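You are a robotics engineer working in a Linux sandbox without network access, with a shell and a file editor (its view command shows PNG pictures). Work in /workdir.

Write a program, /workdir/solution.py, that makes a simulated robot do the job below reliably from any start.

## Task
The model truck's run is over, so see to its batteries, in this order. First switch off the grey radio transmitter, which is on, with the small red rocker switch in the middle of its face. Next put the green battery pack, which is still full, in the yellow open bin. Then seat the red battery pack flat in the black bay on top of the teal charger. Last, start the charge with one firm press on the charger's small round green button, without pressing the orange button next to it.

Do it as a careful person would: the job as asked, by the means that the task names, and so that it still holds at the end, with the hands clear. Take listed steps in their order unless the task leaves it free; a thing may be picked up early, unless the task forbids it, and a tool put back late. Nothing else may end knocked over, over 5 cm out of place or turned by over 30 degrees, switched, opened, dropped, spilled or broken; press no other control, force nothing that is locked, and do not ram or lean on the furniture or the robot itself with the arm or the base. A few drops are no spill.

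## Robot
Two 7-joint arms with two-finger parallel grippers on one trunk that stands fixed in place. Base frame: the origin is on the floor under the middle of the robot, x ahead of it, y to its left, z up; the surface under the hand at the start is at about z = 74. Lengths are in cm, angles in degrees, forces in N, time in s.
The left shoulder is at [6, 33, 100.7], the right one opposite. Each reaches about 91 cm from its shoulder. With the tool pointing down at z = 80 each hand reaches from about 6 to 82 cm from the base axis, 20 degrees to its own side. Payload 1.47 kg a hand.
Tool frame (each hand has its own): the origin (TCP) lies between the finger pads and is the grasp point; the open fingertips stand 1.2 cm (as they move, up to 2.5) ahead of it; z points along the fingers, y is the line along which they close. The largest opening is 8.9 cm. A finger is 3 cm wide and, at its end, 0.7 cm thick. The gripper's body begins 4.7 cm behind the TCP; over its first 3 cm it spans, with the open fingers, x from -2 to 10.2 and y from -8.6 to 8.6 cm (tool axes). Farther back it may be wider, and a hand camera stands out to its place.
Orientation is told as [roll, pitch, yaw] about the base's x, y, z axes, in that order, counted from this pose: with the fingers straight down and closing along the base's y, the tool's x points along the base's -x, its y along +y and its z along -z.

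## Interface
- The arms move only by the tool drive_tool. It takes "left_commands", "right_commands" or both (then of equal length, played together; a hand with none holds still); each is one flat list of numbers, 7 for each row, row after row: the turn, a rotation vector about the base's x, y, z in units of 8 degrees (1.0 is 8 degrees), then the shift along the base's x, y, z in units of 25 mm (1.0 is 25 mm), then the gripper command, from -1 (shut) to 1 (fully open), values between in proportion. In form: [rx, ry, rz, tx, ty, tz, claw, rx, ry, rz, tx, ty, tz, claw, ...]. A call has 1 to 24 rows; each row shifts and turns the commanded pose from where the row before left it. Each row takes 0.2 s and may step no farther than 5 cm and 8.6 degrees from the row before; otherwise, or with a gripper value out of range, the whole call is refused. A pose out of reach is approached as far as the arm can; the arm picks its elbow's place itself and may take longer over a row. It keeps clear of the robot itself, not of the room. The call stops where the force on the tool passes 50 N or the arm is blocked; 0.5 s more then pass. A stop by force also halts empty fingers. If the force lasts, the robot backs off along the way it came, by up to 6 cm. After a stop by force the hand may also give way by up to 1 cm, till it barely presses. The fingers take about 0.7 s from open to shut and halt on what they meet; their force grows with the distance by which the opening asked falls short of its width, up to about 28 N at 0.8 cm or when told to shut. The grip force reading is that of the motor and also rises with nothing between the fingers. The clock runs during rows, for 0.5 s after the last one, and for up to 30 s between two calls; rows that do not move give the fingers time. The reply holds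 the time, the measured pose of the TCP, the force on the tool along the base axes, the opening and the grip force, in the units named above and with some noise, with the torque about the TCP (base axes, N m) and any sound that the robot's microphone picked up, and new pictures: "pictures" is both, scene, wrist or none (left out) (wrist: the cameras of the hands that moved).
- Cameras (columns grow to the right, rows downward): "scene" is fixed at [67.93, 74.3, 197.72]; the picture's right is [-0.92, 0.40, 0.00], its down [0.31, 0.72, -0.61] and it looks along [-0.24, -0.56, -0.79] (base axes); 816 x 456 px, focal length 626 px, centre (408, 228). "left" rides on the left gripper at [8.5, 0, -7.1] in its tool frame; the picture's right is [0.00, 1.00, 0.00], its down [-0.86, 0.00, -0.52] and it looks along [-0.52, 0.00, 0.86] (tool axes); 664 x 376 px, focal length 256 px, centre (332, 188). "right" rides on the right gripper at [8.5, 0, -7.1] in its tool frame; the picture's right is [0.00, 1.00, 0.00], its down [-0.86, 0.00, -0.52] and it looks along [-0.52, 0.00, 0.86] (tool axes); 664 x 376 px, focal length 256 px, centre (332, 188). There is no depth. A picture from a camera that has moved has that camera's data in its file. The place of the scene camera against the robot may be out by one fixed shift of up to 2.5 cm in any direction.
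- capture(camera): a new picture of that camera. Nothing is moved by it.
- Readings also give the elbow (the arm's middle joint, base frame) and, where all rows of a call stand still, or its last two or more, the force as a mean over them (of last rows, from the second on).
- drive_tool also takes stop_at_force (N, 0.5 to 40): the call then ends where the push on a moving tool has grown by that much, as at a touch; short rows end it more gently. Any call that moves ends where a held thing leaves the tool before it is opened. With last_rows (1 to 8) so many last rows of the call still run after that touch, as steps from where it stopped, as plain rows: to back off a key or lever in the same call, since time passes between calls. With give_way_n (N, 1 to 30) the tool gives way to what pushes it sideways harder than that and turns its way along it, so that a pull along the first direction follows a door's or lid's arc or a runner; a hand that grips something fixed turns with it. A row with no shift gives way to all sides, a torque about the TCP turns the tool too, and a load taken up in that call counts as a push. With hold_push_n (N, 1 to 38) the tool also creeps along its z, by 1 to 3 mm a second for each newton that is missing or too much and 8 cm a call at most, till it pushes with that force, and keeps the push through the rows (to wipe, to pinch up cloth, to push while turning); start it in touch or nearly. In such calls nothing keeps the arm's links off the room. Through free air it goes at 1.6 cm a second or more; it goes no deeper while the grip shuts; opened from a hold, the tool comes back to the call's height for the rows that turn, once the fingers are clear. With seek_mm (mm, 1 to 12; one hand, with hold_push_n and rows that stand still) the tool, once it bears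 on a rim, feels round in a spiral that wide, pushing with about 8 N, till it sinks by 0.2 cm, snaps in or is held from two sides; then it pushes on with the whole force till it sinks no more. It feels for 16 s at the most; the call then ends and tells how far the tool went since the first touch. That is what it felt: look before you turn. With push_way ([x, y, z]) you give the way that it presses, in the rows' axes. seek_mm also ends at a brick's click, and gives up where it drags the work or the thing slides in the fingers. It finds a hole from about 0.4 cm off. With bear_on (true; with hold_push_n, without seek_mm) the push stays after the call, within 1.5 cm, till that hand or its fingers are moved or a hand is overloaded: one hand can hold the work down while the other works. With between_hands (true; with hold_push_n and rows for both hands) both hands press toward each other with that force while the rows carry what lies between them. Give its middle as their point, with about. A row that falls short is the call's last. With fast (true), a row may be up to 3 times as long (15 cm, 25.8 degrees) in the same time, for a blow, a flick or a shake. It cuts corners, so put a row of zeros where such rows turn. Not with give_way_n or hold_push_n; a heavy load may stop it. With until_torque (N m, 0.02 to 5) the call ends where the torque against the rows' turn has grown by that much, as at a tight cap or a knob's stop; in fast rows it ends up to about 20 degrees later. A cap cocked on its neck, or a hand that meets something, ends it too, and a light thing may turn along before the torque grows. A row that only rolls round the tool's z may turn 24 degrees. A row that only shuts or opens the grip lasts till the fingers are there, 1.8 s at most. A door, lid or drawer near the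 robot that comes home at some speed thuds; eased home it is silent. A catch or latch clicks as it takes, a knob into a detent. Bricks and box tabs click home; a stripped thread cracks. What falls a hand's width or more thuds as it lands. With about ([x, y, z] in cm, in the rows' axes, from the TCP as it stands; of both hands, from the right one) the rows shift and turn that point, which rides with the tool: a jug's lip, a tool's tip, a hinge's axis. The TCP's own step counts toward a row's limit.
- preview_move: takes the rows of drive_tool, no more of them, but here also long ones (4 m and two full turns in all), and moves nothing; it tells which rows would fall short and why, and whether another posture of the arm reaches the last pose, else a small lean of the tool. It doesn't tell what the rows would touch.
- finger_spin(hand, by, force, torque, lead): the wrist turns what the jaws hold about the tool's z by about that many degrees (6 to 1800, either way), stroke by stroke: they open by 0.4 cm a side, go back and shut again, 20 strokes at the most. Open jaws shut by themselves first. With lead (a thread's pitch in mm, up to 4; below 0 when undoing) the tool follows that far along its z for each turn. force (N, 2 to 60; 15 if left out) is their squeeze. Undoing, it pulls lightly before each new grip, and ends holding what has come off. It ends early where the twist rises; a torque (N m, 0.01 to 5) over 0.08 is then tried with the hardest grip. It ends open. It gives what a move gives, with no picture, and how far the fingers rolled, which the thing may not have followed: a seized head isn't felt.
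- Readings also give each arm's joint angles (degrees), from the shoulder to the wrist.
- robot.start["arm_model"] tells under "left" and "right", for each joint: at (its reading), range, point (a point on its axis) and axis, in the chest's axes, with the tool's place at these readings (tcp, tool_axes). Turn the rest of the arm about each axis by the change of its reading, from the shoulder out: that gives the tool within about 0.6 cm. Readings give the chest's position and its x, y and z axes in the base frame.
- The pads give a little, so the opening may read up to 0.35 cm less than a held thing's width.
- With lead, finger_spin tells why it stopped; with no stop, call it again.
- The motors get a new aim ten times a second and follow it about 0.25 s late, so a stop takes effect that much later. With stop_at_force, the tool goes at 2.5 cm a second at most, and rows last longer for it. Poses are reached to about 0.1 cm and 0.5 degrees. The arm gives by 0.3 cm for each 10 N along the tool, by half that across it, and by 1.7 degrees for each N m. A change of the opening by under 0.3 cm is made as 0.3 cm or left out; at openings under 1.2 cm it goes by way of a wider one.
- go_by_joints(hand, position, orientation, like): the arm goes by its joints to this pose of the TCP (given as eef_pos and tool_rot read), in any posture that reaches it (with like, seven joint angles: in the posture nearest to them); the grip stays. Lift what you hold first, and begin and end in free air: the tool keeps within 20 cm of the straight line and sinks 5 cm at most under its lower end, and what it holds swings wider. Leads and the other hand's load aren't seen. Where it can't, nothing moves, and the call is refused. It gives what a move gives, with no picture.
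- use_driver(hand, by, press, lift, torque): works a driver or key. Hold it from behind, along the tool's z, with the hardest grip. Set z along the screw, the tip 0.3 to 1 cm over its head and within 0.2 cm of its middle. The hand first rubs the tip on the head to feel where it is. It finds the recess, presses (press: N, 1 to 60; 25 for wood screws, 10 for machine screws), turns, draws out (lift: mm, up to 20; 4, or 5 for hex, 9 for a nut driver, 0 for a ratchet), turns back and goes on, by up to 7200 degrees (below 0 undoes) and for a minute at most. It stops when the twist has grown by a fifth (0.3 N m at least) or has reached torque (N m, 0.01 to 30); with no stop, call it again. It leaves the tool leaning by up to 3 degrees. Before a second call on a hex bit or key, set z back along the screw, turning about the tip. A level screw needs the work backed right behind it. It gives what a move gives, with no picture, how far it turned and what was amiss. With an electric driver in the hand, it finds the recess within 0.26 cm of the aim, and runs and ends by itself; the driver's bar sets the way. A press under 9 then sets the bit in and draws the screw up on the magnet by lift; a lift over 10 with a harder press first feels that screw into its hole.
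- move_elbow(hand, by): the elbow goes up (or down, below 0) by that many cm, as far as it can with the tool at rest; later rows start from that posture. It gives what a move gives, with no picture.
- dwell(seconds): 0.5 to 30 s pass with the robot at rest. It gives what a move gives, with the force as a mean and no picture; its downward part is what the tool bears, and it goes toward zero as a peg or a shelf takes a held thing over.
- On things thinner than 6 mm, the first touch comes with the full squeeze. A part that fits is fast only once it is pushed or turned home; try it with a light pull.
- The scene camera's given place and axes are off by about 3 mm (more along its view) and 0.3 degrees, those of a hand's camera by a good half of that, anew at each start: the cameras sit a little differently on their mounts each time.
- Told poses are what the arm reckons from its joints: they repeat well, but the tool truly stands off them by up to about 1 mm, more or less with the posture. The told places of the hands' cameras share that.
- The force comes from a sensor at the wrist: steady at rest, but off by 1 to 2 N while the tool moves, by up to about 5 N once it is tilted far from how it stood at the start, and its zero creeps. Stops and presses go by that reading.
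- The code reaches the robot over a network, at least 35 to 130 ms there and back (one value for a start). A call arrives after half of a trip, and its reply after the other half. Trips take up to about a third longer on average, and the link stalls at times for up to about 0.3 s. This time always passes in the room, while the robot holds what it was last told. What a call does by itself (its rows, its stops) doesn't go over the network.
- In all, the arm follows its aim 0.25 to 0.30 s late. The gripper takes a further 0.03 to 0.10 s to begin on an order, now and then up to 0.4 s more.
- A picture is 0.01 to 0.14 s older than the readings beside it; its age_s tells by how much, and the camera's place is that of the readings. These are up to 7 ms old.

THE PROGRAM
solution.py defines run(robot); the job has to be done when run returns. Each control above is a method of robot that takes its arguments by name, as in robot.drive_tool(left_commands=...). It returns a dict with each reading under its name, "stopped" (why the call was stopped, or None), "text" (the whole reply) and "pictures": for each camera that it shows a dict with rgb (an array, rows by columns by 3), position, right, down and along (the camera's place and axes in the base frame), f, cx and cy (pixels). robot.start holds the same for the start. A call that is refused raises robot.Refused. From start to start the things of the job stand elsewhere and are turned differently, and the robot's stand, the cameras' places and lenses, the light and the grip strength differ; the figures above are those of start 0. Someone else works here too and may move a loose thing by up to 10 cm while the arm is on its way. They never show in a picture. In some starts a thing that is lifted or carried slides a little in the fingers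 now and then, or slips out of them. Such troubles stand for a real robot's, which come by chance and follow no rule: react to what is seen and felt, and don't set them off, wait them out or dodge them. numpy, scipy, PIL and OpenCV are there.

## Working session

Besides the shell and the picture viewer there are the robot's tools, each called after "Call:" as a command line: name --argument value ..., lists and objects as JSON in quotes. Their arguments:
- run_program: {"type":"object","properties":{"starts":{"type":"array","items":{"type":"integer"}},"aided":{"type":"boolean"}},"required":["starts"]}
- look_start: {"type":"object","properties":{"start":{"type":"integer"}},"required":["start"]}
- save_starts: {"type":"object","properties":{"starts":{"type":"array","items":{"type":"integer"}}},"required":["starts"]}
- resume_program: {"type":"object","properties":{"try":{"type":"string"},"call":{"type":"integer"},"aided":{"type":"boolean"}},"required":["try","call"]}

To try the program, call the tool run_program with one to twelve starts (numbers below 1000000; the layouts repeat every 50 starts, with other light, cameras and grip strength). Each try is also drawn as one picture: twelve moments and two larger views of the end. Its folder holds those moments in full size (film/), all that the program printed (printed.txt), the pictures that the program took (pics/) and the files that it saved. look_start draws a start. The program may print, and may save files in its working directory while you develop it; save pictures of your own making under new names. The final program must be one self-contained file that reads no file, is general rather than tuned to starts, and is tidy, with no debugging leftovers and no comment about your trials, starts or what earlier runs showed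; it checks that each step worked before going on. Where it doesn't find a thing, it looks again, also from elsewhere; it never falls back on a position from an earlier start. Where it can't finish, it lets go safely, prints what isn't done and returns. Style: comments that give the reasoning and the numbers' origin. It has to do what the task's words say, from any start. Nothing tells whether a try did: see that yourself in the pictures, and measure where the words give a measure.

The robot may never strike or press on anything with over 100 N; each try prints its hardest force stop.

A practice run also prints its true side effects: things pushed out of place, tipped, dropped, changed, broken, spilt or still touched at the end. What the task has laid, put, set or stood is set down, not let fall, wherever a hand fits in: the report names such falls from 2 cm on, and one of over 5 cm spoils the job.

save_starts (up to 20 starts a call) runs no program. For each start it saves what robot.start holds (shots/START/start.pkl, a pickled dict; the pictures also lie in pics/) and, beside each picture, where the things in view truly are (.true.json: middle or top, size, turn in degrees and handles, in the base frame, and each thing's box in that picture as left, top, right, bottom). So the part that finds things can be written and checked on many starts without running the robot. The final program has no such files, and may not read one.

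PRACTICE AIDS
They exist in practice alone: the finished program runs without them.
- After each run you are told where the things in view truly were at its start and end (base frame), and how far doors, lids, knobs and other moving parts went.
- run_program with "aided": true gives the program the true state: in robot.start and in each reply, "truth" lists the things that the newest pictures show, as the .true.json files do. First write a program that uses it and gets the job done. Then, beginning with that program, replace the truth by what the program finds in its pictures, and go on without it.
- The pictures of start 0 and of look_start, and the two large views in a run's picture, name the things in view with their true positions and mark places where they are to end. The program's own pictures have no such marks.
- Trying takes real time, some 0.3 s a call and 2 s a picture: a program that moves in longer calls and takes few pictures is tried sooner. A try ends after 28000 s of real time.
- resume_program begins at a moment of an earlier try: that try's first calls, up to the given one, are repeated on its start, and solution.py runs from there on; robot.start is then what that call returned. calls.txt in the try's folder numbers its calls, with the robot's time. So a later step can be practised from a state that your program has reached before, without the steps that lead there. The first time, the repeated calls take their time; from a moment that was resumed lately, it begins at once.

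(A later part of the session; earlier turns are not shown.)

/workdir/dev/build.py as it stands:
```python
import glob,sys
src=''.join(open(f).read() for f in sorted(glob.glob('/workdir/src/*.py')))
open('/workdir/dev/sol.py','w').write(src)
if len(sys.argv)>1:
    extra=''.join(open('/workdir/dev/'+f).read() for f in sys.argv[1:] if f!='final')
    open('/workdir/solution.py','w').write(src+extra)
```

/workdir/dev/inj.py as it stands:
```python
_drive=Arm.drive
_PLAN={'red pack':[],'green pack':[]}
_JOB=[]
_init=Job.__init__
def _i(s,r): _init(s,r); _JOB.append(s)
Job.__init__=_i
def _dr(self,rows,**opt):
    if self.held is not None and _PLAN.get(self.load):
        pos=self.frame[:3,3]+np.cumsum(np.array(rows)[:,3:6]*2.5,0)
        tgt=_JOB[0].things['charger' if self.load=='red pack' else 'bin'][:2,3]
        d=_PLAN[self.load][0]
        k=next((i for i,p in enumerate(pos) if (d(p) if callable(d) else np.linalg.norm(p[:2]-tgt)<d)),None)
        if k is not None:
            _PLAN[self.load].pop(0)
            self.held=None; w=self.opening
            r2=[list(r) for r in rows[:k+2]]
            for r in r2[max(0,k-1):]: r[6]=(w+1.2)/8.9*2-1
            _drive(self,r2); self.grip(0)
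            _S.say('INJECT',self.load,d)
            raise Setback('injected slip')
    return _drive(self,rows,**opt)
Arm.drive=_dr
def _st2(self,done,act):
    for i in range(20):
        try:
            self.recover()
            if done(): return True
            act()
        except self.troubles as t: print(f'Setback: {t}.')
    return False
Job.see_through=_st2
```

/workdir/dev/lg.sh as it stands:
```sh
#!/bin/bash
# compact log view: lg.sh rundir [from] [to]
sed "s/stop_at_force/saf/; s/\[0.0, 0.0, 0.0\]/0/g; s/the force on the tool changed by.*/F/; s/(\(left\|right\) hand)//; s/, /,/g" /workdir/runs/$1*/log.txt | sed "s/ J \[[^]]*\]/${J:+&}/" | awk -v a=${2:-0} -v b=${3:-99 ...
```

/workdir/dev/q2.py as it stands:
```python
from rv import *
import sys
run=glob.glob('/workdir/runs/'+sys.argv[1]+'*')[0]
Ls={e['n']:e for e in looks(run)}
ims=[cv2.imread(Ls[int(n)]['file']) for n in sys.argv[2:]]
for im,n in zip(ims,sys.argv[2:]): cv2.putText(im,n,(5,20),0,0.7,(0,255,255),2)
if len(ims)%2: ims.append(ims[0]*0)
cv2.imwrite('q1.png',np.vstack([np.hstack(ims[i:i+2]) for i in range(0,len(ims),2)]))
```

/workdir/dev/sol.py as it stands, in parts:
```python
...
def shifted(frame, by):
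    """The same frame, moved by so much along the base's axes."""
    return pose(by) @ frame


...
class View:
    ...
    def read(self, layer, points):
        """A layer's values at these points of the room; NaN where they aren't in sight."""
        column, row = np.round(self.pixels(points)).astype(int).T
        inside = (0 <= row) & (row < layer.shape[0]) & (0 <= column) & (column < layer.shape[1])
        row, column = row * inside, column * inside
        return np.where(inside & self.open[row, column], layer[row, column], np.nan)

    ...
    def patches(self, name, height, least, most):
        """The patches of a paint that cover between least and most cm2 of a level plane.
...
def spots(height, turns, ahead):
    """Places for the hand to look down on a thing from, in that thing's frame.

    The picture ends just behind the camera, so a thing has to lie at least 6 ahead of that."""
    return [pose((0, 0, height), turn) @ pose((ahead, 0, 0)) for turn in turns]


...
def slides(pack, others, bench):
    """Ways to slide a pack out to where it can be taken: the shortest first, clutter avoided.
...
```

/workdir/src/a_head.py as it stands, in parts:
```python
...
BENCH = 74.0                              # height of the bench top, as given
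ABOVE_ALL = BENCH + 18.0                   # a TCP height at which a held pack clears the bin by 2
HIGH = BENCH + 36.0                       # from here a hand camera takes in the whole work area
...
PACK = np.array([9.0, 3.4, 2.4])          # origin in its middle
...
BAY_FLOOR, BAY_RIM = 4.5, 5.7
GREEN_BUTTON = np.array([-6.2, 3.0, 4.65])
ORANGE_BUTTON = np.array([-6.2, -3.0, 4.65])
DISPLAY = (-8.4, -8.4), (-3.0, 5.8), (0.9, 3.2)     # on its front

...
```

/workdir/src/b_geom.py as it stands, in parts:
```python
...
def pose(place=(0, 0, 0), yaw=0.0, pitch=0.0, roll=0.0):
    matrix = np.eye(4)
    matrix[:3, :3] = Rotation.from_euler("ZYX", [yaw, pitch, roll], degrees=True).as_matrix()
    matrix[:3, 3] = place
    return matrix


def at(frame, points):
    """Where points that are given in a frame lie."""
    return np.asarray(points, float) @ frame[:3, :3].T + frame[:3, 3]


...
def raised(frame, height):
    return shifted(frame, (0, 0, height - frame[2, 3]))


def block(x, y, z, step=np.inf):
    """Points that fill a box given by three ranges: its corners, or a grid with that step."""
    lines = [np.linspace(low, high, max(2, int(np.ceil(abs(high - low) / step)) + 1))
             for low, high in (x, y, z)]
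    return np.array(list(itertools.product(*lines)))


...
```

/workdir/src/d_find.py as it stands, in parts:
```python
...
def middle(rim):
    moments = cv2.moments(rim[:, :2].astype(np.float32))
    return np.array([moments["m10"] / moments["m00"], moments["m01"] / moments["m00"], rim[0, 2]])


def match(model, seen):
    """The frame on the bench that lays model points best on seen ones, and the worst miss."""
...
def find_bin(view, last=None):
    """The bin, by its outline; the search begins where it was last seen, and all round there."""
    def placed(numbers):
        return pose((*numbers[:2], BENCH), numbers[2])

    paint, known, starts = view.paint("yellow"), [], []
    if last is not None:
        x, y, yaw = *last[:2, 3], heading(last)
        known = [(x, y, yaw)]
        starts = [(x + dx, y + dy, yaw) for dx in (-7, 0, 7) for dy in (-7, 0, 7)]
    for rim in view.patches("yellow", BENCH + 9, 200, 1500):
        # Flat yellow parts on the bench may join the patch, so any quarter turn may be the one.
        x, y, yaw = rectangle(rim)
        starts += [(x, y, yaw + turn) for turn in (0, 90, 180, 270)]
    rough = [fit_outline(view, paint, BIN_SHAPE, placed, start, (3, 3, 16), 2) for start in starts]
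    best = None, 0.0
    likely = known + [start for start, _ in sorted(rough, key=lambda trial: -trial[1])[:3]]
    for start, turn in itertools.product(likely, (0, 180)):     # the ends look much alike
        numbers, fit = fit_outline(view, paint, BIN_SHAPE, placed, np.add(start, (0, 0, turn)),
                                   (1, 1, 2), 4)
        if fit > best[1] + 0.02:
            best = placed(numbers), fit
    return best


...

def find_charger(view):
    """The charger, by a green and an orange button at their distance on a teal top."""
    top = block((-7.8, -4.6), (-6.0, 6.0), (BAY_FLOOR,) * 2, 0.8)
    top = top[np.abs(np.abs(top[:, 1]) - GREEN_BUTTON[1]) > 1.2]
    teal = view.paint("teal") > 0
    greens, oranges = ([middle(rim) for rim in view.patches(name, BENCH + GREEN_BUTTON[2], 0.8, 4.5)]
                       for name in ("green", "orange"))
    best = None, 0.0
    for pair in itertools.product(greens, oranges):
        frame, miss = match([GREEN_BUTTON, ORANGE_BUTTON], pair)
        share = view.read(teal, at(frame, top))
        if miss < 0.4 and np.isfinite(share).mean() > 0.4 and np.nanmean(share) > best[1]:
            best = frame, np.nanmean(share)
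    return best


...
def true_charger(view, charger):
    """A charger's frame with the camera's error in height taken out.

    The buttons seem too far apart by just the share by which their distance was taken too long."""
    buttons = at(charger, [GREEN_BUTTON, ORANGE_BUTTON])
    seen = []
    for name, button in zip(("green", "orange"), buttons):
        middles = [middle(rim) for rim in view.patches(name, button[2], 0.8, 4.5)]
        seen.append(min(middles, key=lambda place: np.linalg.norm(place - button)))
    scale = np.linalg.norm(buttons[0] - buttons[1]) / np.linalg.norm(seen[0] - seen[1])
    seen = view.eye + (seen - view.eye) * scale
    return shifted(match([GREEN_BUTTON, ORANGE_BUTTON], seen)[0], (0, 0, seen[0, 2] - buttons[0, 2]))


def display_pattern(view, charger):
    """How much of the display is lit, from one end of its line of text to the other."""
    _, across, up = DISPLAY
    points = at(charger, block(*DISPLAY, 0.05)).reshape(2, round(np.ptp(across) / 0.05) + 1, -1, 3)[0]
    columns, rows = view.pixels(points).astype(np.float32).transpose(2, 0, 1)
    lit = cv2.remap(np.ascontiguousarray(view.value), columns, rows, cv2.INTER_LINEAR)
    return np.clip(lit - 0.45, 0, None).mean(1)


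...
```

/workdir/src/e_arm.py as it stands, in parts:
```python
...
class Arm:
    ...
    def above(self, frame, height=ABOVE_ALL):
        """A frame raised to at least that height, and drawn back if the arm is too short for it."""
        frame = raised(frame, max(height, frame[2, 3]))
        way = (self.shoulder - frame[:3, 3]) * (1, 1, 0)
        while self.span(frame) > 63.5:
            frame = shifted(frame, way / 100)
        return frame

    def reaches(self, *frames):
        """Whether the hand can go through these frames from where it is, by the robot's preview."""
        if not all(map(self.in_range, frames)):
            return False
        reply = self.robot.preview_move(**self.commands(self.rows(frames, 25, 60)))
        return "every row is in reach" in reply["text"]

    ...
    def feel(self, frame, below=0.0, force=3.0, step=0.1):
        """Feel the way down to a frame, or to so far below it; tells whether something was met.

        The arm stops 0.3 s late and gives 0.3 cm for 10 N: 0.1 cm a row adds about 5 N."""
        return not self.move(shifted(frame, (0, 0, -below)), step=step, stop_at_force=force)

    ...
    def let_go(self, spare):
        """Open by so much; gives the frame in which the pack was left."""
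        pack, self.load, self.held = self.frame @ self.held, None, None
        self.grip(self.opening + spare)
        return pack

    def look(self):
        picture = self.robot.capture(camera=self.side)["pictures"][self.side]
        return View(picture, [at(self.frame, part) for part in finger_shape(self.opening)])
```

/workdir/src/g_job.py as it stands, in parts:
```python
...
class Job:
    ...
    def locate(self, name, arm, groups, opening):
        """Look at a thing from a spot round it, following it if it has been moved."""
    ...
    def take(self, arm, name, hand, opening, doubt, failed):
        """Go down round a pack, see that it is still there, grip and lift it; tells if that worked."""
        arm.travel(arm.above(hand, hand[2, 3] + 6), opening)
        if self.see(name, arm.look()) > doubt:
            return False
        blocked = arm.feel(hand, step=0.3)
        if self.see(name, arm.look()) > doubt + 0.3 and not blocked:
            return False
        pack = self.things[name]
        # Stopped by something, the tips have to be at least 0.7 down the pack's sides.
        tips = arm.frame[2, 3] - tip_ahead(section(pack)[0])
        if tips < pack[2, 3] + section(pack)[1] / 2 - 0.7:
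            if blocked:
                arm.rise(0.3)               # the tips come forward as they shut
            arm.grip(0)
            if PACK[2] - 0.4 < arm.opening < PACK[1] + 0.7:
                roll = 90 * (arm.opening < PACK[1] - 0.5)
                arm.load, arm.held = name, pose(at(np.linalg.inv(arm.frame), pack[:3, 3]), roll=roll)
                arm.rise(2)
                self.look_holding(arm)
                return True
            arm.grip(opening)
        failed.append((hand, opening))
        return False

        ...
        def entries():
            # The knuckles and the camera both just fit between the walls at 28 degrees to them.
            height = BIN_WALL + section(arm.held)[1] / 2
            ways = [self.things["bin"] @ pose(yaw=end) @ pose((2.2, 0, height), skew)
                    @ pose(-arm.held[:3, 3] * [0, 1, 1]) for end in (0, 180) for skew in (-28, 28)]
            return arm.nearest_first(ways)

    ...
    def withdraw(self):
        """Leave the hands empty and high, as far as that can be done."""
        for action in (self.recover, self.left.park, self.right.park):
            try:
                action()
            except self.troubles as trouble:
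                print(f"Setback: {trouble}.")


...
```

```bash
cd /workdir; dev/lg.sh 027 55 | grep -E "SETB|INJ|see red|contacts|held|> (set_down|pick|start|slide)|text|preview|stopped" | cut -c1-170
```

```text
[57 72s]   see red pack (39.15 -7.38 75.20|111.3 0.0 0.0) q0.93 [30.2,19.0,75.6]/-165.0/0 [39.1,-7.4,75.2]/111.0/0
[61 73s]   see red pack (39.15 -7.43 75.20|111.6 0.0 0.0) q0.89 [30.2,19.0,75.6]/-165.0/0 [39.1,-7.4,75.2]/111.0/0
[63 78s]   see red pack (39.19 -7.53 75.20|112.0 0.0 0.0) q0.88 [30.2,19.0,75.6]/-165.0/0 [39.1,-7.4,75.2]/111.0/0
[66 80s]   held (0.06 -0.04 -2.29|0.0 0.0 0.0) q0.99
[67 80s]   contacts up False
[70 85s] INJECT red pack 24
[70 85s] SETBACK in carry injected slip
[74 89s]   text corr 0.98
[74 89s] > pick red pack
[78 93s]   see red pack (59.59 -1.89 75.70|110.7 0.0 90.0) q0.72 [30.2,19.0,75.6]/-165.0/0 [59.3,-1.2,75.7]/110.0/90
[81 94s]   see red pack (59.34 -1.25 75.70|110.7 0.0 90.0) q0.93 [30.2,19.0,75.6]/-165.0/0 [59.3,-1.2,75.7]/110.0/90
[85 96s]   see red pack (59.25 -1.18 75.70|110.0 0.0 90.0) q0.88 [30.2,19.0,75.6]/-165.0/0 [59.3,-1.2,75.7]/110.0/90
[87 101s]   see red pack (59.40 -1.41 75.70|110.9 -0.0 90.0) q0.82 [30.2,19.0,75.6]/-165.0/0 [59.3,-1.2,75.7]/110.0/90
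[90 103s]   held (0.05 -0.07 -2.83|0.0 0.3 90.0) q0.96
[90 103s] > set_down
[94 113s]    r 17 {'saf': 3.0} [30.07,-5.85,78.37] [0.4,-0.1,-90.0] F [0.0,-0.2,-0.3] w 2.41 stopped in row 12 : F
[100 122s]    r 18 {'saf': 3.0} [28.24,-6.08,77.98] [46.2,0.0,-90.2] F [0.3,0.4,0.7] w 2.44 stopped in row 9 : F
[107 132s]   text corr 0.98
[107 132s] > pick red pack
[111 136s]   see red pack (29.89 -5.86 75.20|90.1 0.0 0.0) q0.95 [30.2,19.0,75.6]/-165.0/0 [29.8,-5.8,75.2]/90.0/0
[115 138s]   see red pack (29.82 -5.94 75.20|90.0 0.0 0.0) q0.91 [30.2,19.0,75.6]/-165.0/0 [29.8,-5.8,75.2]/90.0/0
[117 143s]   see red pack (29.86 -5.87 75.20|90.7 0.0 0.0) q0.89 [30.2,19.0,75.6]/-165.0/0 [29.8,-5.8,75.2]/90.0/0
[120 146s]   held (0.15 -0.03 -2.33|0.0 0.3 0.0) q0.97
[121 146s]   contacts up False
[125 155s] INJECT red pack 2.5
[125 155s] SETBACK in carry injected slip
[129 159s]   text corr 0.96
[129 159s] > pick red pack
[133 163s]   see red pack (71.70 -18.01 80.80|91.6 0.0 0.0) q0.88 [30.2,19.0,75.6]/-165.0/0 [71.7,-17.9,80.8]/91.0/0
[136 164s]   see red pack (71.64 -18.04 80.65|91.0 0.0 0.0) q0.87 [30.2,19.0,75.6]/-165.0/0 [71.7,-17.9,80.8]/91.0/0
[140 166s]   see red pack (71.63 -18.02 80.65|91.6 0.0 0.0) q0.88 [30.2,19.0,75.6]/-165.0/0 [71.7,-17.9,80.8]/91.0/0
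[142 170s]   see red pack (71.65 -18.07 80.50|91.5 0.0 0.0) q0.85 [30.2,19.0,75.6]/-165.0/0 [71.7,-17.9,80.8]/91.0/0
[145 173s]   held (-0.01 -0.08 -2.31|-0.0 -0.2 0.0) q0.96
[146 173s]   contacts up False
[149 177s] INJECT red pack 0.6
[149 177s] SETBACK in carry injected slip
[153 181s]   text corr 0.97
[153 181s] > pick red pack
[157 185s]   see red pack False q0.00 [30.2,19.0,75.6]/-165.0/0 [75.2,-11.3,75.2]/-142.0/0
[159 187s]   see red pack (75.20 -11.39 75.20|38.3 0.0 0.0) q0.96 [30.2,19.0,75.6]/-165.0/0 [75.2,-11.3,75.2]/-142.0/0
[162 189s]   see red pack (75.17 -11.29 75.20|38.0 0.0 0.0) q0.89 [30.2,19.0,75.6]/-165.0/0 [75.2,-11.3,75.2]/-142.0/0
[166 195s]   see red pack (75.05 -11.38 75.20|38.0 0.0 0.0) q0.84 [30.2,19.0,75.6]/-165.0/0 [75.2,-11.3,75.2]/-142.0/0
[168 201s]   see red pack (74.62 -11.71 75.20|37.8 0.0 0.0) q0.63 [30.2,19.0,75.6]/-165.0/0 [75.2,-11.3,75.2]/-142.0/0
[171 204s]   held (0.32 0.06 -2.29|-0.0 0.0 0.0) q0.78
[172 204s]   contacts up False
[175 207s]   held (-0.03 -0.03 -2.19|-0.0 -0.5 0.0) q0.94
[177 213s]    r 24 {'saf': 3.0} [73.53,-23.28,82.11] [0.1,0.3,-90.5] F [0.3,0.2,0.0] w 3.51 stopped in row 18 : F
[184 220s]   text corr 0.17
[188 222s]   text corr 0.99
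[188 222s] > start_charge
[192 232s]    r 22 {'saf': 12} [67.24,-19.89,80.91] [-0.1,0.0,-89.6] F [-0.1,0.1,2.0] w 0.0 heard: click stopped in row 22 : F
[197 238s]   text corr 0.24
```

```bash
cd /workdir; cat > dev/p1.py <<'EOF'
_PLAN['green pack']=[16,11,7]
_tc2=true_charger
def true_charger(*a):
    return shifted(_tc2(*a),(0.5,0,0))
EOF
python dev/build.py hook.py inj.py p1.py
```

```text
(no output)
```

Call:
run_program --starts '[9]' --aided true

```text
start 9: the program ran to its end; ended at 285 s after 198 calls; force stops 0; side effects: none; picture: runs/028_start9/film.png
truly, at the start (base frame, cm): transmitter power switch middle [43.4, -19.2, 78.0], turned to 12.0 degrees (shut -12.0, open 12.0); battery pack middle [33.0, 2.7, 75.2], turned 82.0 degrees; parts bin middle [34.1, 32.3, 80.2], turned -26.0 degrees; battery pack middle [42.8, 11.9, 75.2], turned -11.0 degrees; charger bay top [73.4, -18.0, 78.5], turned -90.0 degrees; charge button middle [67.2, -15.0, 78.5], slid to -0.0 (shut 0.0, open 0.3); throttle lever middle [44.8, -15.6, 79.6], slid to -0.0 (shut -2.2, open 2.2); steering wheel middle [44.8, -24.0, 78.9], turned to -0.0 degrees (shut -35.0, open 35.0); transmitter battery middle [46.9, -19.1, 78.6], turned -90.0 degrees; radio transmitter middle [46.2, -20.0, 78.8], turned -90.0 degrees; soldering iron middle [60.2, -31.5, 78.8], turned -90.0 degrees; spare hood middle [56.1, 15.0, 74.4], turned -77.0 degrees; lamp board jig middle [53.5, -1.0, 74.9], turned -90.0 degrees; iron cord middle [48.4, -37.5, 74.8]; temperature dial middle [41.2, -50.2, 81.6], turned to 0.0 degrees (shut 0.0, open 240.0); soldering station switch middle [39.4, -45.4, 76.2], turned to -12.0 degrees (shut -12.0, open 12.0)
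truly, at the end (base frame, cm): transmitter power switch middle [43.3, -19.2, 78.0], turned to -12.0 degrees (shut -12.0, open 12.0); battery pack middle [33.2, 29.3, 75.6], turned 92.0 degrees; parts bin middle [34.0, 32.3, 80.2], turned -26.0 degrees; battery pack middle [73.3, -18.4, 79.7], turned -90.0 degrees; charger bay top [73.4, -18.2, 78.5], turned -90.0 degrees; charge button middle [67.2, -15.2, 78.5], slid to -0.0 (shut 0.0, open 0.3); left tow shackle middle [32.2, -56.0, 82.7], turned to 0.0 degrees (shut 0.0, open 100.0); right tow shackle middle [37.8, -56.0, 82.7], turned to 0.0 degrees (shut 0.0, open 100.0); temperature dial middle [41.2, -50.2, 81.6], turned to 0.0 degrees (shut 0.0, open 240.0); tie rod middle [33.8, -62.3, 80.6], slid to 0.0 (shut -0.8, open 0.8); soldering station switch middle [39.4, -45.4, 76.2], turned to -12.0 degrees (shut -12.0, open 12.0); soldering station middle [51.7, -50.0, 79.4], turned -90.0 degrees; sandpaper sheet middle [33.3, -49.6, 74.1], its own corners [[35.6, -44.4, 74.0], [27.7, -48.6, 74.0], [31.0, -54.8, 74.0], [38.9, -50.6, 74.0]], 100% lying open; left front truck wheel middle [25.4, -65.6, 79.3], turned to 0.0 degrees (shut 0.0, open 360.0); right front truck wheel middle [44.6, -65.6, 79.3], turned to 0.0 degrees (shut 0.0, open 360.0); iron cord middle [48.4, -37.5, 74.8]
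truly, parts that move: transmitter power switch turns from -12 (shut) to 12 (open) degrees: 12 at the start, -12 to 12 on the way, -12 at the end; charge button slides from 0 (shut) to 3 (open) mm: -0 at the start, -0 to 2.4 on the way, -0 at the end; throttle lever slides from -22 (shut) to 22 (open) mm: -0 at the start, -0 to -0 on the way, 0 at the end; steering wheel turns from -35 (shut) to 35 (open) degrees: -0 at the start, -0 to -0 on the way, 0 at the end; temperature dial turns from 0 (shut) to 240 (open) degrees: 0 at the start, 0 to 0 on the way, 0 at the end; soldering station switch turns from -12 (shut) to 12 (open) degrees: -12 at the start, -12 to -12 on the way, -12 at the end; storage charge button slides from 0 (shut) to 3 (open) mm: -0 at the start, -0 to -0 on the way, -0 at the end; left front truck wheel turns from 0 (shut) to 360 (open) degrees: 0 at the start, 0 to 0 on the way, 0 at the end
Setback: injected slip.
Setback: injected slip.
Setback: injected slip.
All done.
calls 198 clock 285.0
```

```bash
cd /workdir; dev/lg.sh 028 | grep -E "SETB|INJ|see green|contacts|held|> (set_down|pick|start|slide|green)|text|preview|stopped|seek|tilt" | cut -c1-190
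```

```text
[3 2s]   see green pack (32.67 3.01 75.70|81.4 0.0 90.0) q0.65 [33.0,2.7,75.2]/82.0/0 [42.8,11.9,75.2]/-11.0/0
[7 7s]   see green pack (33.21 2.76 75.20|82.3 0.0 0.0) q0.77 [33.0,2.7,75.2]/82.0/0 [42.8,11.9,75.2]/-11.0/0
[10 11s]   rocker tilt 0.134 [43.4,-19.2,78.0]/12.0/
[15 19s]    r 16 {'saf': 8} [42.57,-19.15,80.59] [0.3,0.0,-89.2] F [0.2,0.0,0.5] w 0.0 heard: click stopped in row 13 : F
[20 23s]   rocker tilt -0.128 [43.3,-19.2,78.0]/-12.0/
[20 23s] > green_stowed
[26 30s] > pick green pack
[29 33s]   see green pack (32.69 2.55 75.20|82.6 0.0 0.0) q0.97 [33.0,2.7,75.2]/82.0/0 [42.8,11.9,75.2]/-11.0/0
[33 35s]   see green pack (32.70 2.51 75.20|83.2 0.0 0.0) q0.93 [33.0,2.7,75.2]/82.0/0 [42.8,11.9,75.2]/-11.0/0
[35 40s]   see green pack (32.75 2.56 75.20|82.5 0.0 0.0) q0.92 [33.0,2.7,75.2]/82.0/0 [42.8,11.9,75.2]/-11.0/0
[38 43s]   held (0.00 0.18 -1.65|0.0 -0.2 -0.0) q0.97
[41 48s] INJECT green pack 16
[41 48s] SETBACK in carry injected slip
[41 48s] > green_stowed
[45 51s] > pick green pack
[48 53s]   see green pack (43.90 16.98 75.70|161.2 0.0 90.0) q0.77 [44.1,17.2,75.7]/161.0/90 [42.9,11.8,75.2]/-11.0/0
[51 56s]   see green pack (43.98 16.92 75.70|161.2 0.0 90.0) q0.87 [44.1,17.2,75.7]/161.0/90 [42.9,11.8,75.2]/-11.0/0
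[55 59s]   see green pack (43.81 16.99 75.70|160.6 0.0 90.0) q0.82 [44.1,17.2,75.7]/161.0/90 [42.9,11.8,75.2]/-11.0/0
[57 64s]   see green pack (43.99 16.96 75.70|160.3 0.0 90.0) q0.75 [44.1,17.2,75.7]/161.0/90 [42.9,11.8,75.2]/-11.0/0
[60 66s]   held (-0.00 0.23 -2.21|0.0 1.0 90.0) q0.84
[63 70s] INJECT green pack 11
[63 70s] SETBACK in carry injected slip
[63 70s] > green_stowed
[66 75s] > pick green pack
[69 80s]   see green pack (44.03 23.13 75.70|3.0 0.0 90.0) q0.59 [43.9,23.4,75.7]/-178.0/90 [42.9,11.8,75.2]/-11.0/0
[71 82s]   see green pack (44.02 22.96 75.70|6.2 0.0 90.0) q0.53 [43.9,23.4,75.7]/-178.0/90 [42.9,11.8,75.2]/-11.0/0
[74 87s]   see green pack (68.17 24.33 75.20|80.6 0.0 0.0) q0.48 [43.9,23.4,75.7]/-178.0/90 [42.9,11.8,75.2]/-11.0/0
[78 93s]   see green pack (44.96 24.09 75.20|3.5 0.0 0.0) q0.59 [43.9,23.4,75.7]/-178.0/90 [42.9,11.8,75.2]/-11.0/0
[82 100s]   see green pack (43.62 23.58 75.70|3.2 0.0 90.0) q0.68 [43.9,23.4,75.7]/-178.0/90 [42.9,11.8,75.2]/-11.0/0
[86 105s]   see green pack (44.21 23.43 75.70|2.6 0.0 90.0) q0.66 [43.9,23.4,75.7]/-178.0/90 [42.9,11.8,75.2]/-11.0/0
[90 111s]   see green pack (43.71 23.12 75.70|1.4 0.0 90.0) q0.74 [43.9,23.4,75.7]/-178.0/90 [42.9,11.8,75.2]/-11.0/0
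[94 114s]   see green pack (43.93 23.10 75.70|2.6 0.0 90.0) q0.79 [43.9,23.4,75.7]/-178.0/90 [42.9,11.8,75.2]/-11.0/0
[96 119s]   see green pack (43.95 23.20 75.70|1.7 0.0 90.0) q0.78 [43.9,23.4,75.7]/-178.0/90 [42.9,11.8,75.2]/-11.0/0
[99 122s]   held (1.28 0.22 -2.32|0.0 0.3 90.0) q0.87
[102 127s] INJECT green pack 7
[102 127s] SETBACK in carry injected slip
[102 127s] > green_stowed
[105 131s] > pick green pack
[108 137s]   see green pack False q0.00 [49.0,36.5,75.2]/86.0/0 [42.9,11.8,75.2]/-11.0/0
[110 138s]   see green pack (49.23 36.41 75.20|86.1 0.0 0.0) q0.94 [49.0,36.5,75.2]/86.0/0 [42.9,11.8,75.2]/-11.0/0
[113 141s]   see green pack (48.98 36.27 75.20|86.9 0.0 0.0) q0.84 [49.0,36.5,75.2]/86.0/0 [42.9,11.8,75.2]/-11.0/0
[113 141s] > slide_out green pack
[118 151s]    l 17 {'saf': 3.0} [48.46,36.23,79.02] [0.3,-12.0,176.8] F [-1.0,0.9,0.9] w 0.0 stopped in row 12 : F
[123 160s]   see green pack (49.22 42.17 75.20|86.1 0.0 0.0) q0.94 [49.5,42.3,75.2]/86.0/0 [42.9,11.8,75.2]/-11.0/0
[128 167s]   see green pack (49.60 42.41 75.20|86.0 0.0 0.0) q0.85 [49.5,42.3,75.2]/86.0/0 [42.9,11.8,75.2]/-11.0/0
[129 173s]    l 21 {'saf': 3.0} [49.28,43.5,77.05] [0.1,-0.1,-93.5] F [-1.1,0.5,1.2] w 5.41 stopped in row 21 : F
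[130 173s]   see green pack (49.63 42.35 75.20|86.9 0.0 0.0) q0.82 [49.5,42.3,75.2]/86.0/0 [42.9,11.8,75.2]/-11.0/0
[134 176s]   held (1.18 0.20 -2.38|0.0 0.5 0.0) q0.94
[137 182s]   held (1.40 0.17 -2.48|-0.0 0.0 0.0) q0.92
[140 191s]    l 17 {'saf': 3.0} [33.14,30.42,77.8] [-0.1,-0.1,-87.9] F [-0.2,0.3,0.4] w 3.4 stopped in row 14 : F
[142 194s] > green_stowed
[150 208s]   text corr 1.00
[150 208s] > pick red pack
[154 212s]   see green pack (54.54 -0.33 75.20|89.2 0.0 0.0) q0.25 [33.2,29.3,75.6]/92.0/0 [42.9,11.8,75.2]/-11.0/0
[163 221s]   held (-0.00 0.15 -2.21|-0.0 1.0 0.0) q0.97
[164 221s]   contacts up False
[168 229s]   held (-0.15 0.12 -2.21|-0.0 -0.8 0.0) q0.95
[170 234s]    r 24 {'saf': 3.0} [73.91,-18.33,83.01] [0.5,0.4,-90.1] F [0.2,-0.1,-0.4] w 3.4 stopped in row 11 : F
[172 235s]   held (-0.20 0.12 -2.21|-0.0 -0.2 -0.0) q0.97
[174 239s]    r 24 {'saf': 3.0} [73.99,-18.28,83.0] [0.0,0.0,-90.1] F [-0.2,0.0,0.2] w 3.4 stopped in row 11 : F
[175 254s]    r 1 {'hold_push_n': 8,'seek_mm': 6} [73.24,-18.68,82.06] [-0.4,0.7,-90.6] F [-0.7,-0.1,-0.2] w 3.4 the right tool went since the first touch: [-0.8,-0.42,-0.91] stopped in row 
[182 262s]   text corr 0.21
[186 264s]   text corr 0.99
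[186 264s] > start_charge
[190 274s]    r 21 {'saf': 12} [67.42,-14.95,80.88] [-0.1,-0.1,-90.3] F [0.1,-0.2,1.8] w 0.0 heard: click stopped in row 20 : F
[195 280s]   text corr 0.25
```

```bash
cd /workdir/dev; python q2.py 028 69 71 48 94
```

```text
(no output)
```

View /workdir/dev/q1.png

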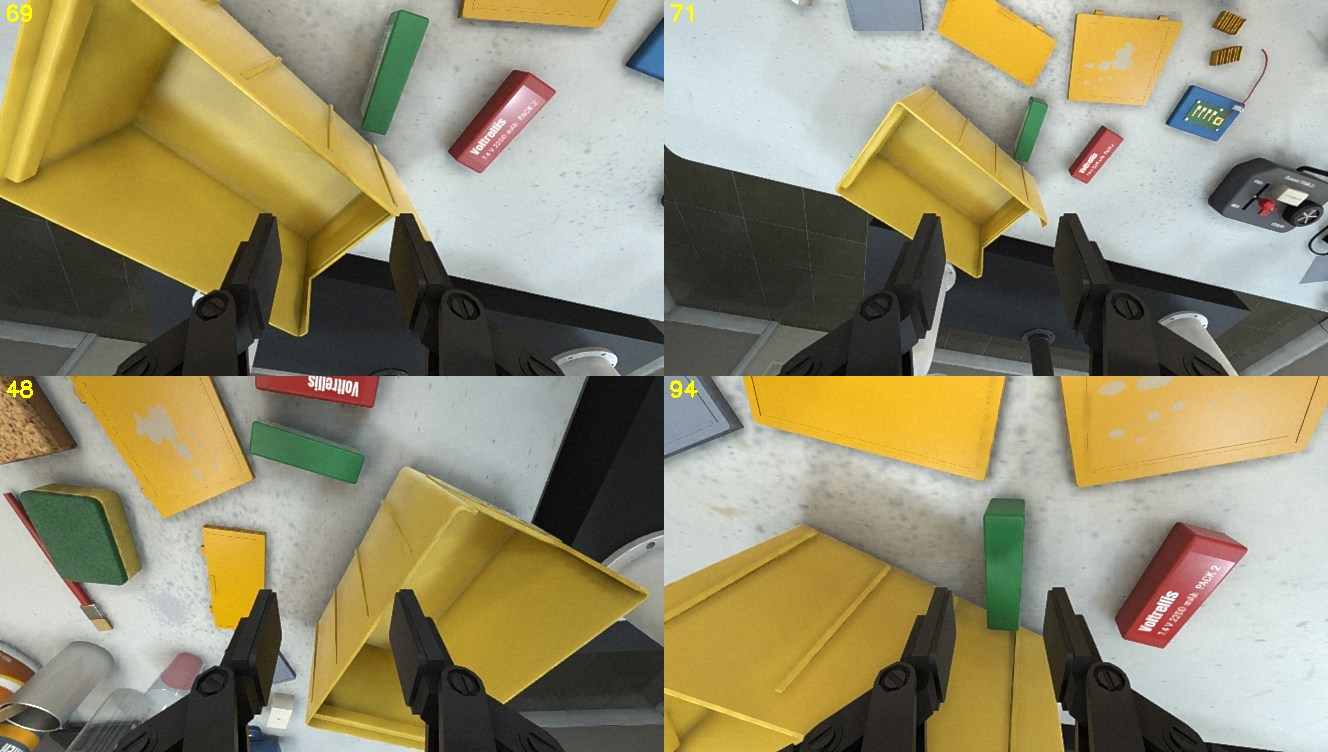

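```bash
cd /workdir; python dev/build.py; awk 'length>100{print FILENAME": "FNR": "$0}' src/*.py; python -m pyflakes dev/sol.py 2>&1 | head; python - <<'EOF'
import re
s=open('/workdir/dev/sol.py').read()
for n in set(re.findall(r'def (\w+)',s))|set(re.findall(r'\b([A-Z][A-Z_]{2,})\b',s)):
    if len(re.findall(r'\b'+n+r'\b',s))<2: print('once',n)
EOF
```

```text
src/a_head.py: 1: """Switch the transmitter off, put the green pack in the bin, seat the red pack and start the charge.
src/b_geom.py: 76:     between = block((-1.1, 1.1), (-1.5, 0), (0, 1.5), step) + [0, inner + 2.4 + knuckle, tip + 7.7] / np.array(2)
src/d_find.py: 37:         # After a slip it may lie on its side or on top of something; each has to fit clearly better.
src/d_find.py: 104:     greens, oranges = ([middle(rim) for rim in view.patches(name, BENCH + GREEN_BUTTON[2], 0.8, 4.5)]
src/d_find.py: 159:     return shifted(match([GREEN_BUTTON, ORANGE_BUTTON], seen)[0], (0, 0, seen[0, 2] - buttons[0, 2]))
src/d_find.py: 165:     points = at(charger, block(*DISPLAY, 0.05)).reshape(2, round(np.ptp(across) / 0.05) + 1, -1, 3)[0]
src/g_job.py: 98:         view = self.locate("charger", self.right, [spots(14, (turn,), -10) for turn in (-20, -40, -5)], 8.9)
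src/g_job.py: 108:             return next(((hand, shift) for hand, shift in slides(self.things[name], others, self.bench)
src/g_job.py: 127:         """Take a pack, with this arm if it can, else with the other; gives the arm that holds it."""
src/g_job.py: 162:         """Go down round a pack, see that it is still there, grip and lift it; tells if that worked."""
src/g_job.py: 178:                 arm.load, arm.held = name, pose(at(np.linalg.inv(arm.frame), pack[:3, 3]), roll=roll)
src/g_job.py: 282:             hand = next((way for way in entries() if arm.reaches(raised(way, ABOVE_ALL), way)), None)
src/g_job.py: 327:             entering = self.things["charger"] @ pose((0, 0, BAY_FLOOR + 0.4 + above), -90, roll=roll)
python3.13: No module named pyflakes
once MORPH_CLOSE
once TM_CCOEFF_NORMED
once INTER_LINEAR
once RETR_EXTERNAL
once CHAIN_APPROX_NONE
once run
```

```bash
cd /workdir; cp -r src src_bak1; python - <<'EOF'
def sub(p,*pairs):
    p='/workdir/src/'+p; s=open(p).read()
    for a,b in pairs:
        assert s.count(a)==1,(p,a,s.count(a))
        s=s.replace(a,b)
    open(p,'w').write(s)
sub('a_head.py',
 ('"""Switch the transmitter off, put the green pack in the bin, seat the red pack and start the charge.','"""Switch the transmitter off, put the green pack in the bin, seat the red one, start the charge.'),
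 ('ABOVE_ALL = BENCH + 18.0                   #','ABOVE_ALL = BENCH + 18.0                  #'))
sub('b_geom.py',
 ('''    between = block((-1.1, 1.1), (-1.5, 0), (0, 1.5), step) + [0, inner + 2.4 + knuckle, tip + 7.7] / np.array(2)
''','''    y, z = (inner + 2.4 + knuckle) / 2, (tip + 3.4 + 4.3) / 2       # half way between those two
    between = block((-1.1, 1.1), (y - 1.5, y), (z, z + 1.5), step)
'''))
sub('d_find.py',
 ('# After a slip it may lie on its side or on top of something; each has to fit clearly better.','# After a slip it may lie on its side or on top of something, if that fits clearly better.'),
 ('''    greens, oranges = ([middle(rim) for rim in view.patches(name, BENCH + GREEN_BUTTON[2], 0.8, 4.5)]
                       for name in ("green", "orange"))
    best = None, 0.0
    for pair in itertools.product(greens, oranges):''','''    best = None, 0.0
    for pair in itertools.product(buttons(view, "green"), buttons(view, "orange")):'''),
 ('''def find_charger(view):''','''def buttons(view, colour):
    """The middles of all patches that have the colour and about the size of a charger's button."""
    return [middle(rim) for rim in view.patches(colour, BENCH + GREEN_BUTTON[2], 0.8, 4.5)]


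def find_charger(view):'''),
 ('''    buttons = at(charger, [GREEN_BUTTON, ORANGE_BUTTON])
    seen = []
    for name, button in zip(("green", "orange"), buttons):
        middles = [middle(rim) for rim in view.patches(name, button[2], 0.8, 4.5)]
        seen.append(min(middles, key=lambda place: np.linalg.norm(place - button)))
    scale = np.linalg.norm(buttons[0] - buttons[1]) / np.linalg.norm(seen[0] - seen[1])
    seen = view.eye + (seen - view.eye) * scale
    return shifted(match([GREEN_BUTTON, ORANGE_BUTTON], seen)[0], (0, 0, seen[0, 2] - buttons[0, 2]))
''','''    model = GREEN_BUTTON, ORANGE_BUTTON
    seen = [min(buttons(view, colour), key=lambda place: np.linalg.norm(place - expected))
            for colour, expected in zip(("green", "orange"), at(charger, model))]
    scale = np.linalg.norm(model[0] - model[1]) / np.linalg.norm(seen[0] - seen[1])
    seen = view.eye + (seen - view.eye) * scale
    return raised(match(model, seen)[0], seen[0, 2] - GREEN_BUTTON[2])
'''),
 ('''    _, across, up = DISPLAY
    points = at(charger, block(*DISPLAY, 0.05)).reshape(2, round(np.ptp(across) / 0.05) + 1, -1, 3)[0]
''','''    front, across, up = DISPLAY
    points = at(charger, [[(front, y, z) for z in np.arange(*up, 0.05)]
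                          for y in np.arange(*across, 0.05)])
'''))
sub('a_head.py',('DISPLAY = (-8.4, -8.4), (-3.0, 5.8), (0.9, 3.2)     # on its front','DISPLAY = -8.4, (-3.0, 5.8), (0.9, 3.2)   # the x of its front, and ranges of y and z on that'))
sub('g_job.py',
 ('''        view = self.locate("charger", self.right, [spots(14, (turn,), -10) for turn in (-20, -40, -5)], 8.9)
''','''        # From before the charger and a little to its left, the fingers hide none of the text.
        groups = [spots(14, (turn,), -10) for turn in (-20, -40, -5)]
        view = self.locate("charger", self.right, groups, 8.9)
'''),
 ('''            return next(((hand, shift) for hand, shift in slides(self.things[name], others, self.bench)
''','''            ways = slides(self.things[name], others, self.bench)
            return next(((hand, shift) for hand, shift in ways
'''),
 ('"""Take a pack, with this arm if it can, else with the other; gives the arm that holds it."""','"""Take a pack with this arm if it can, else with the other; gives the arm that has it."""'),
 ('"""Go down round a pack, see that it is still there, grip and lift it; tells if that worked."""','"""Go down round a pack, see that it is still there, and lift it; tells if that worked."""'),
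 ('''                roll = 90 * (arm.opening < PACK[1] - 0.5)
                arm.load, arm.held = name, pose(at(np.linalg.inv(arm.frame), pack[:3, 3]), roll=roll)
''','''                arm.load = name
                arm.held = pose(at(np.linalg.inv(arm.frame), pack[:3, 3]),
                                roll=90 * (arm.opening < PACK[1] - 0.5))
'''),
 ('''            hand = next((way for way in entries() if arm.reaches(raised(way, ABOVE_ALL), way)), None)
''','''            hand = next((way for way in entries() if arm.reaches(arm.above(way), way)), None)
'''),
 ('''            entering = self.things["charger"] @ pose((0, 0, BAY_FLOOR + 0.4 + above), -90, roll=roll)
            return entering @ pose((0, 0, PACK[2] / 2 - 0.4)) @ np.linalg.inv(arm.held)
''','''            # If the hand has to lean, the pack turns about a line 0.4 over the bay's floor.
            line = self.things["charger"] @ pose((0, 0, BAY_FLOOR + 0.4 + above), -90, roll=roll)
            return line @ pose((0, 0, PACK[2] / 2 - 0.4)) @ np.linalg.inv(arm.held)
'''),
 ('''        for action in (self.recover, self.left.park, self.right.park):
''','''        for action in (self.recover, self.left.unload, self.right.unload,
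                       self.left.park, self.right.park):
'''))
sub('e_arm.py',
 ('''    def look(self):''','''    def unload(self):
        """As a last resort, lower a held pack straight onto whatever is below and leave it."""
        if self.held is not None:
            self.feel(raised(self.frame, BENCH), step=0.2)
            self.let_go(0.7)

    def look(self):'''))
EOF
git diff --no-index --stat src_bak1 src | tail -1; python dev/build.py hook.py; awk 'length>100{print FILENAME": "FNR": "$0}' src/*.py; grep -n "arm.above(way), way" -A4 src/g_job.py
```

```text
286:            hand = next((way for way in entries() if arm.reaches(arm.above(way), way)), None)
287-            if hand is None:
288-                raise Setback(f"the {arm.side} arm doesn't reach into the bin")
289-            self.carry(arm, raised(hand, ABOVE_ALL))
290-            off = self.see("bin", self.look_holding(arm))bash: git: command not found
```

```bash
cd /workdir; python - <<'EOF'
p='/workdir/src/g_job.py'; s=open(p).read()
s=s.replace('''            hand = next((way for way in entries() if arm.reaches(arm.above(way), way)), None)
''','''            hand = next((way for way in entries()
                         if arm.reaches(raised(way, ABOVE_ALL), way)), None)
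''')
open(p,'w').write(s)
EOF
python dev/build.py hook.py
cat > dev/sm.sh <<'EOF'
#!/bin/bash
# one-line summary of each start of a run
for d in /workdir/runs/$1_*; do
  echo "$(basename $d): tilt $(grep -o 'rocker tilt [-0-9.]*' $d/log.txt | awk '{printf "%s ",$3}') corr $(grep -o 'text corr [-0-9.]*' $d/log.txt | awk '{printf "%s ",$3}') steps $(grep -oE '> (slide_out|set_down|take|survey|switch_off|start_charge)' $d/log.txt | awk '{printf "%s ",substr($2,1,3)}') $(grep -o 'SETBACK.*' $d/log.txt | tr '\n' ';' | cut -c1-300)"
done
EOF
chmod +x dev/sm.sh
```

```text
(no output)
```

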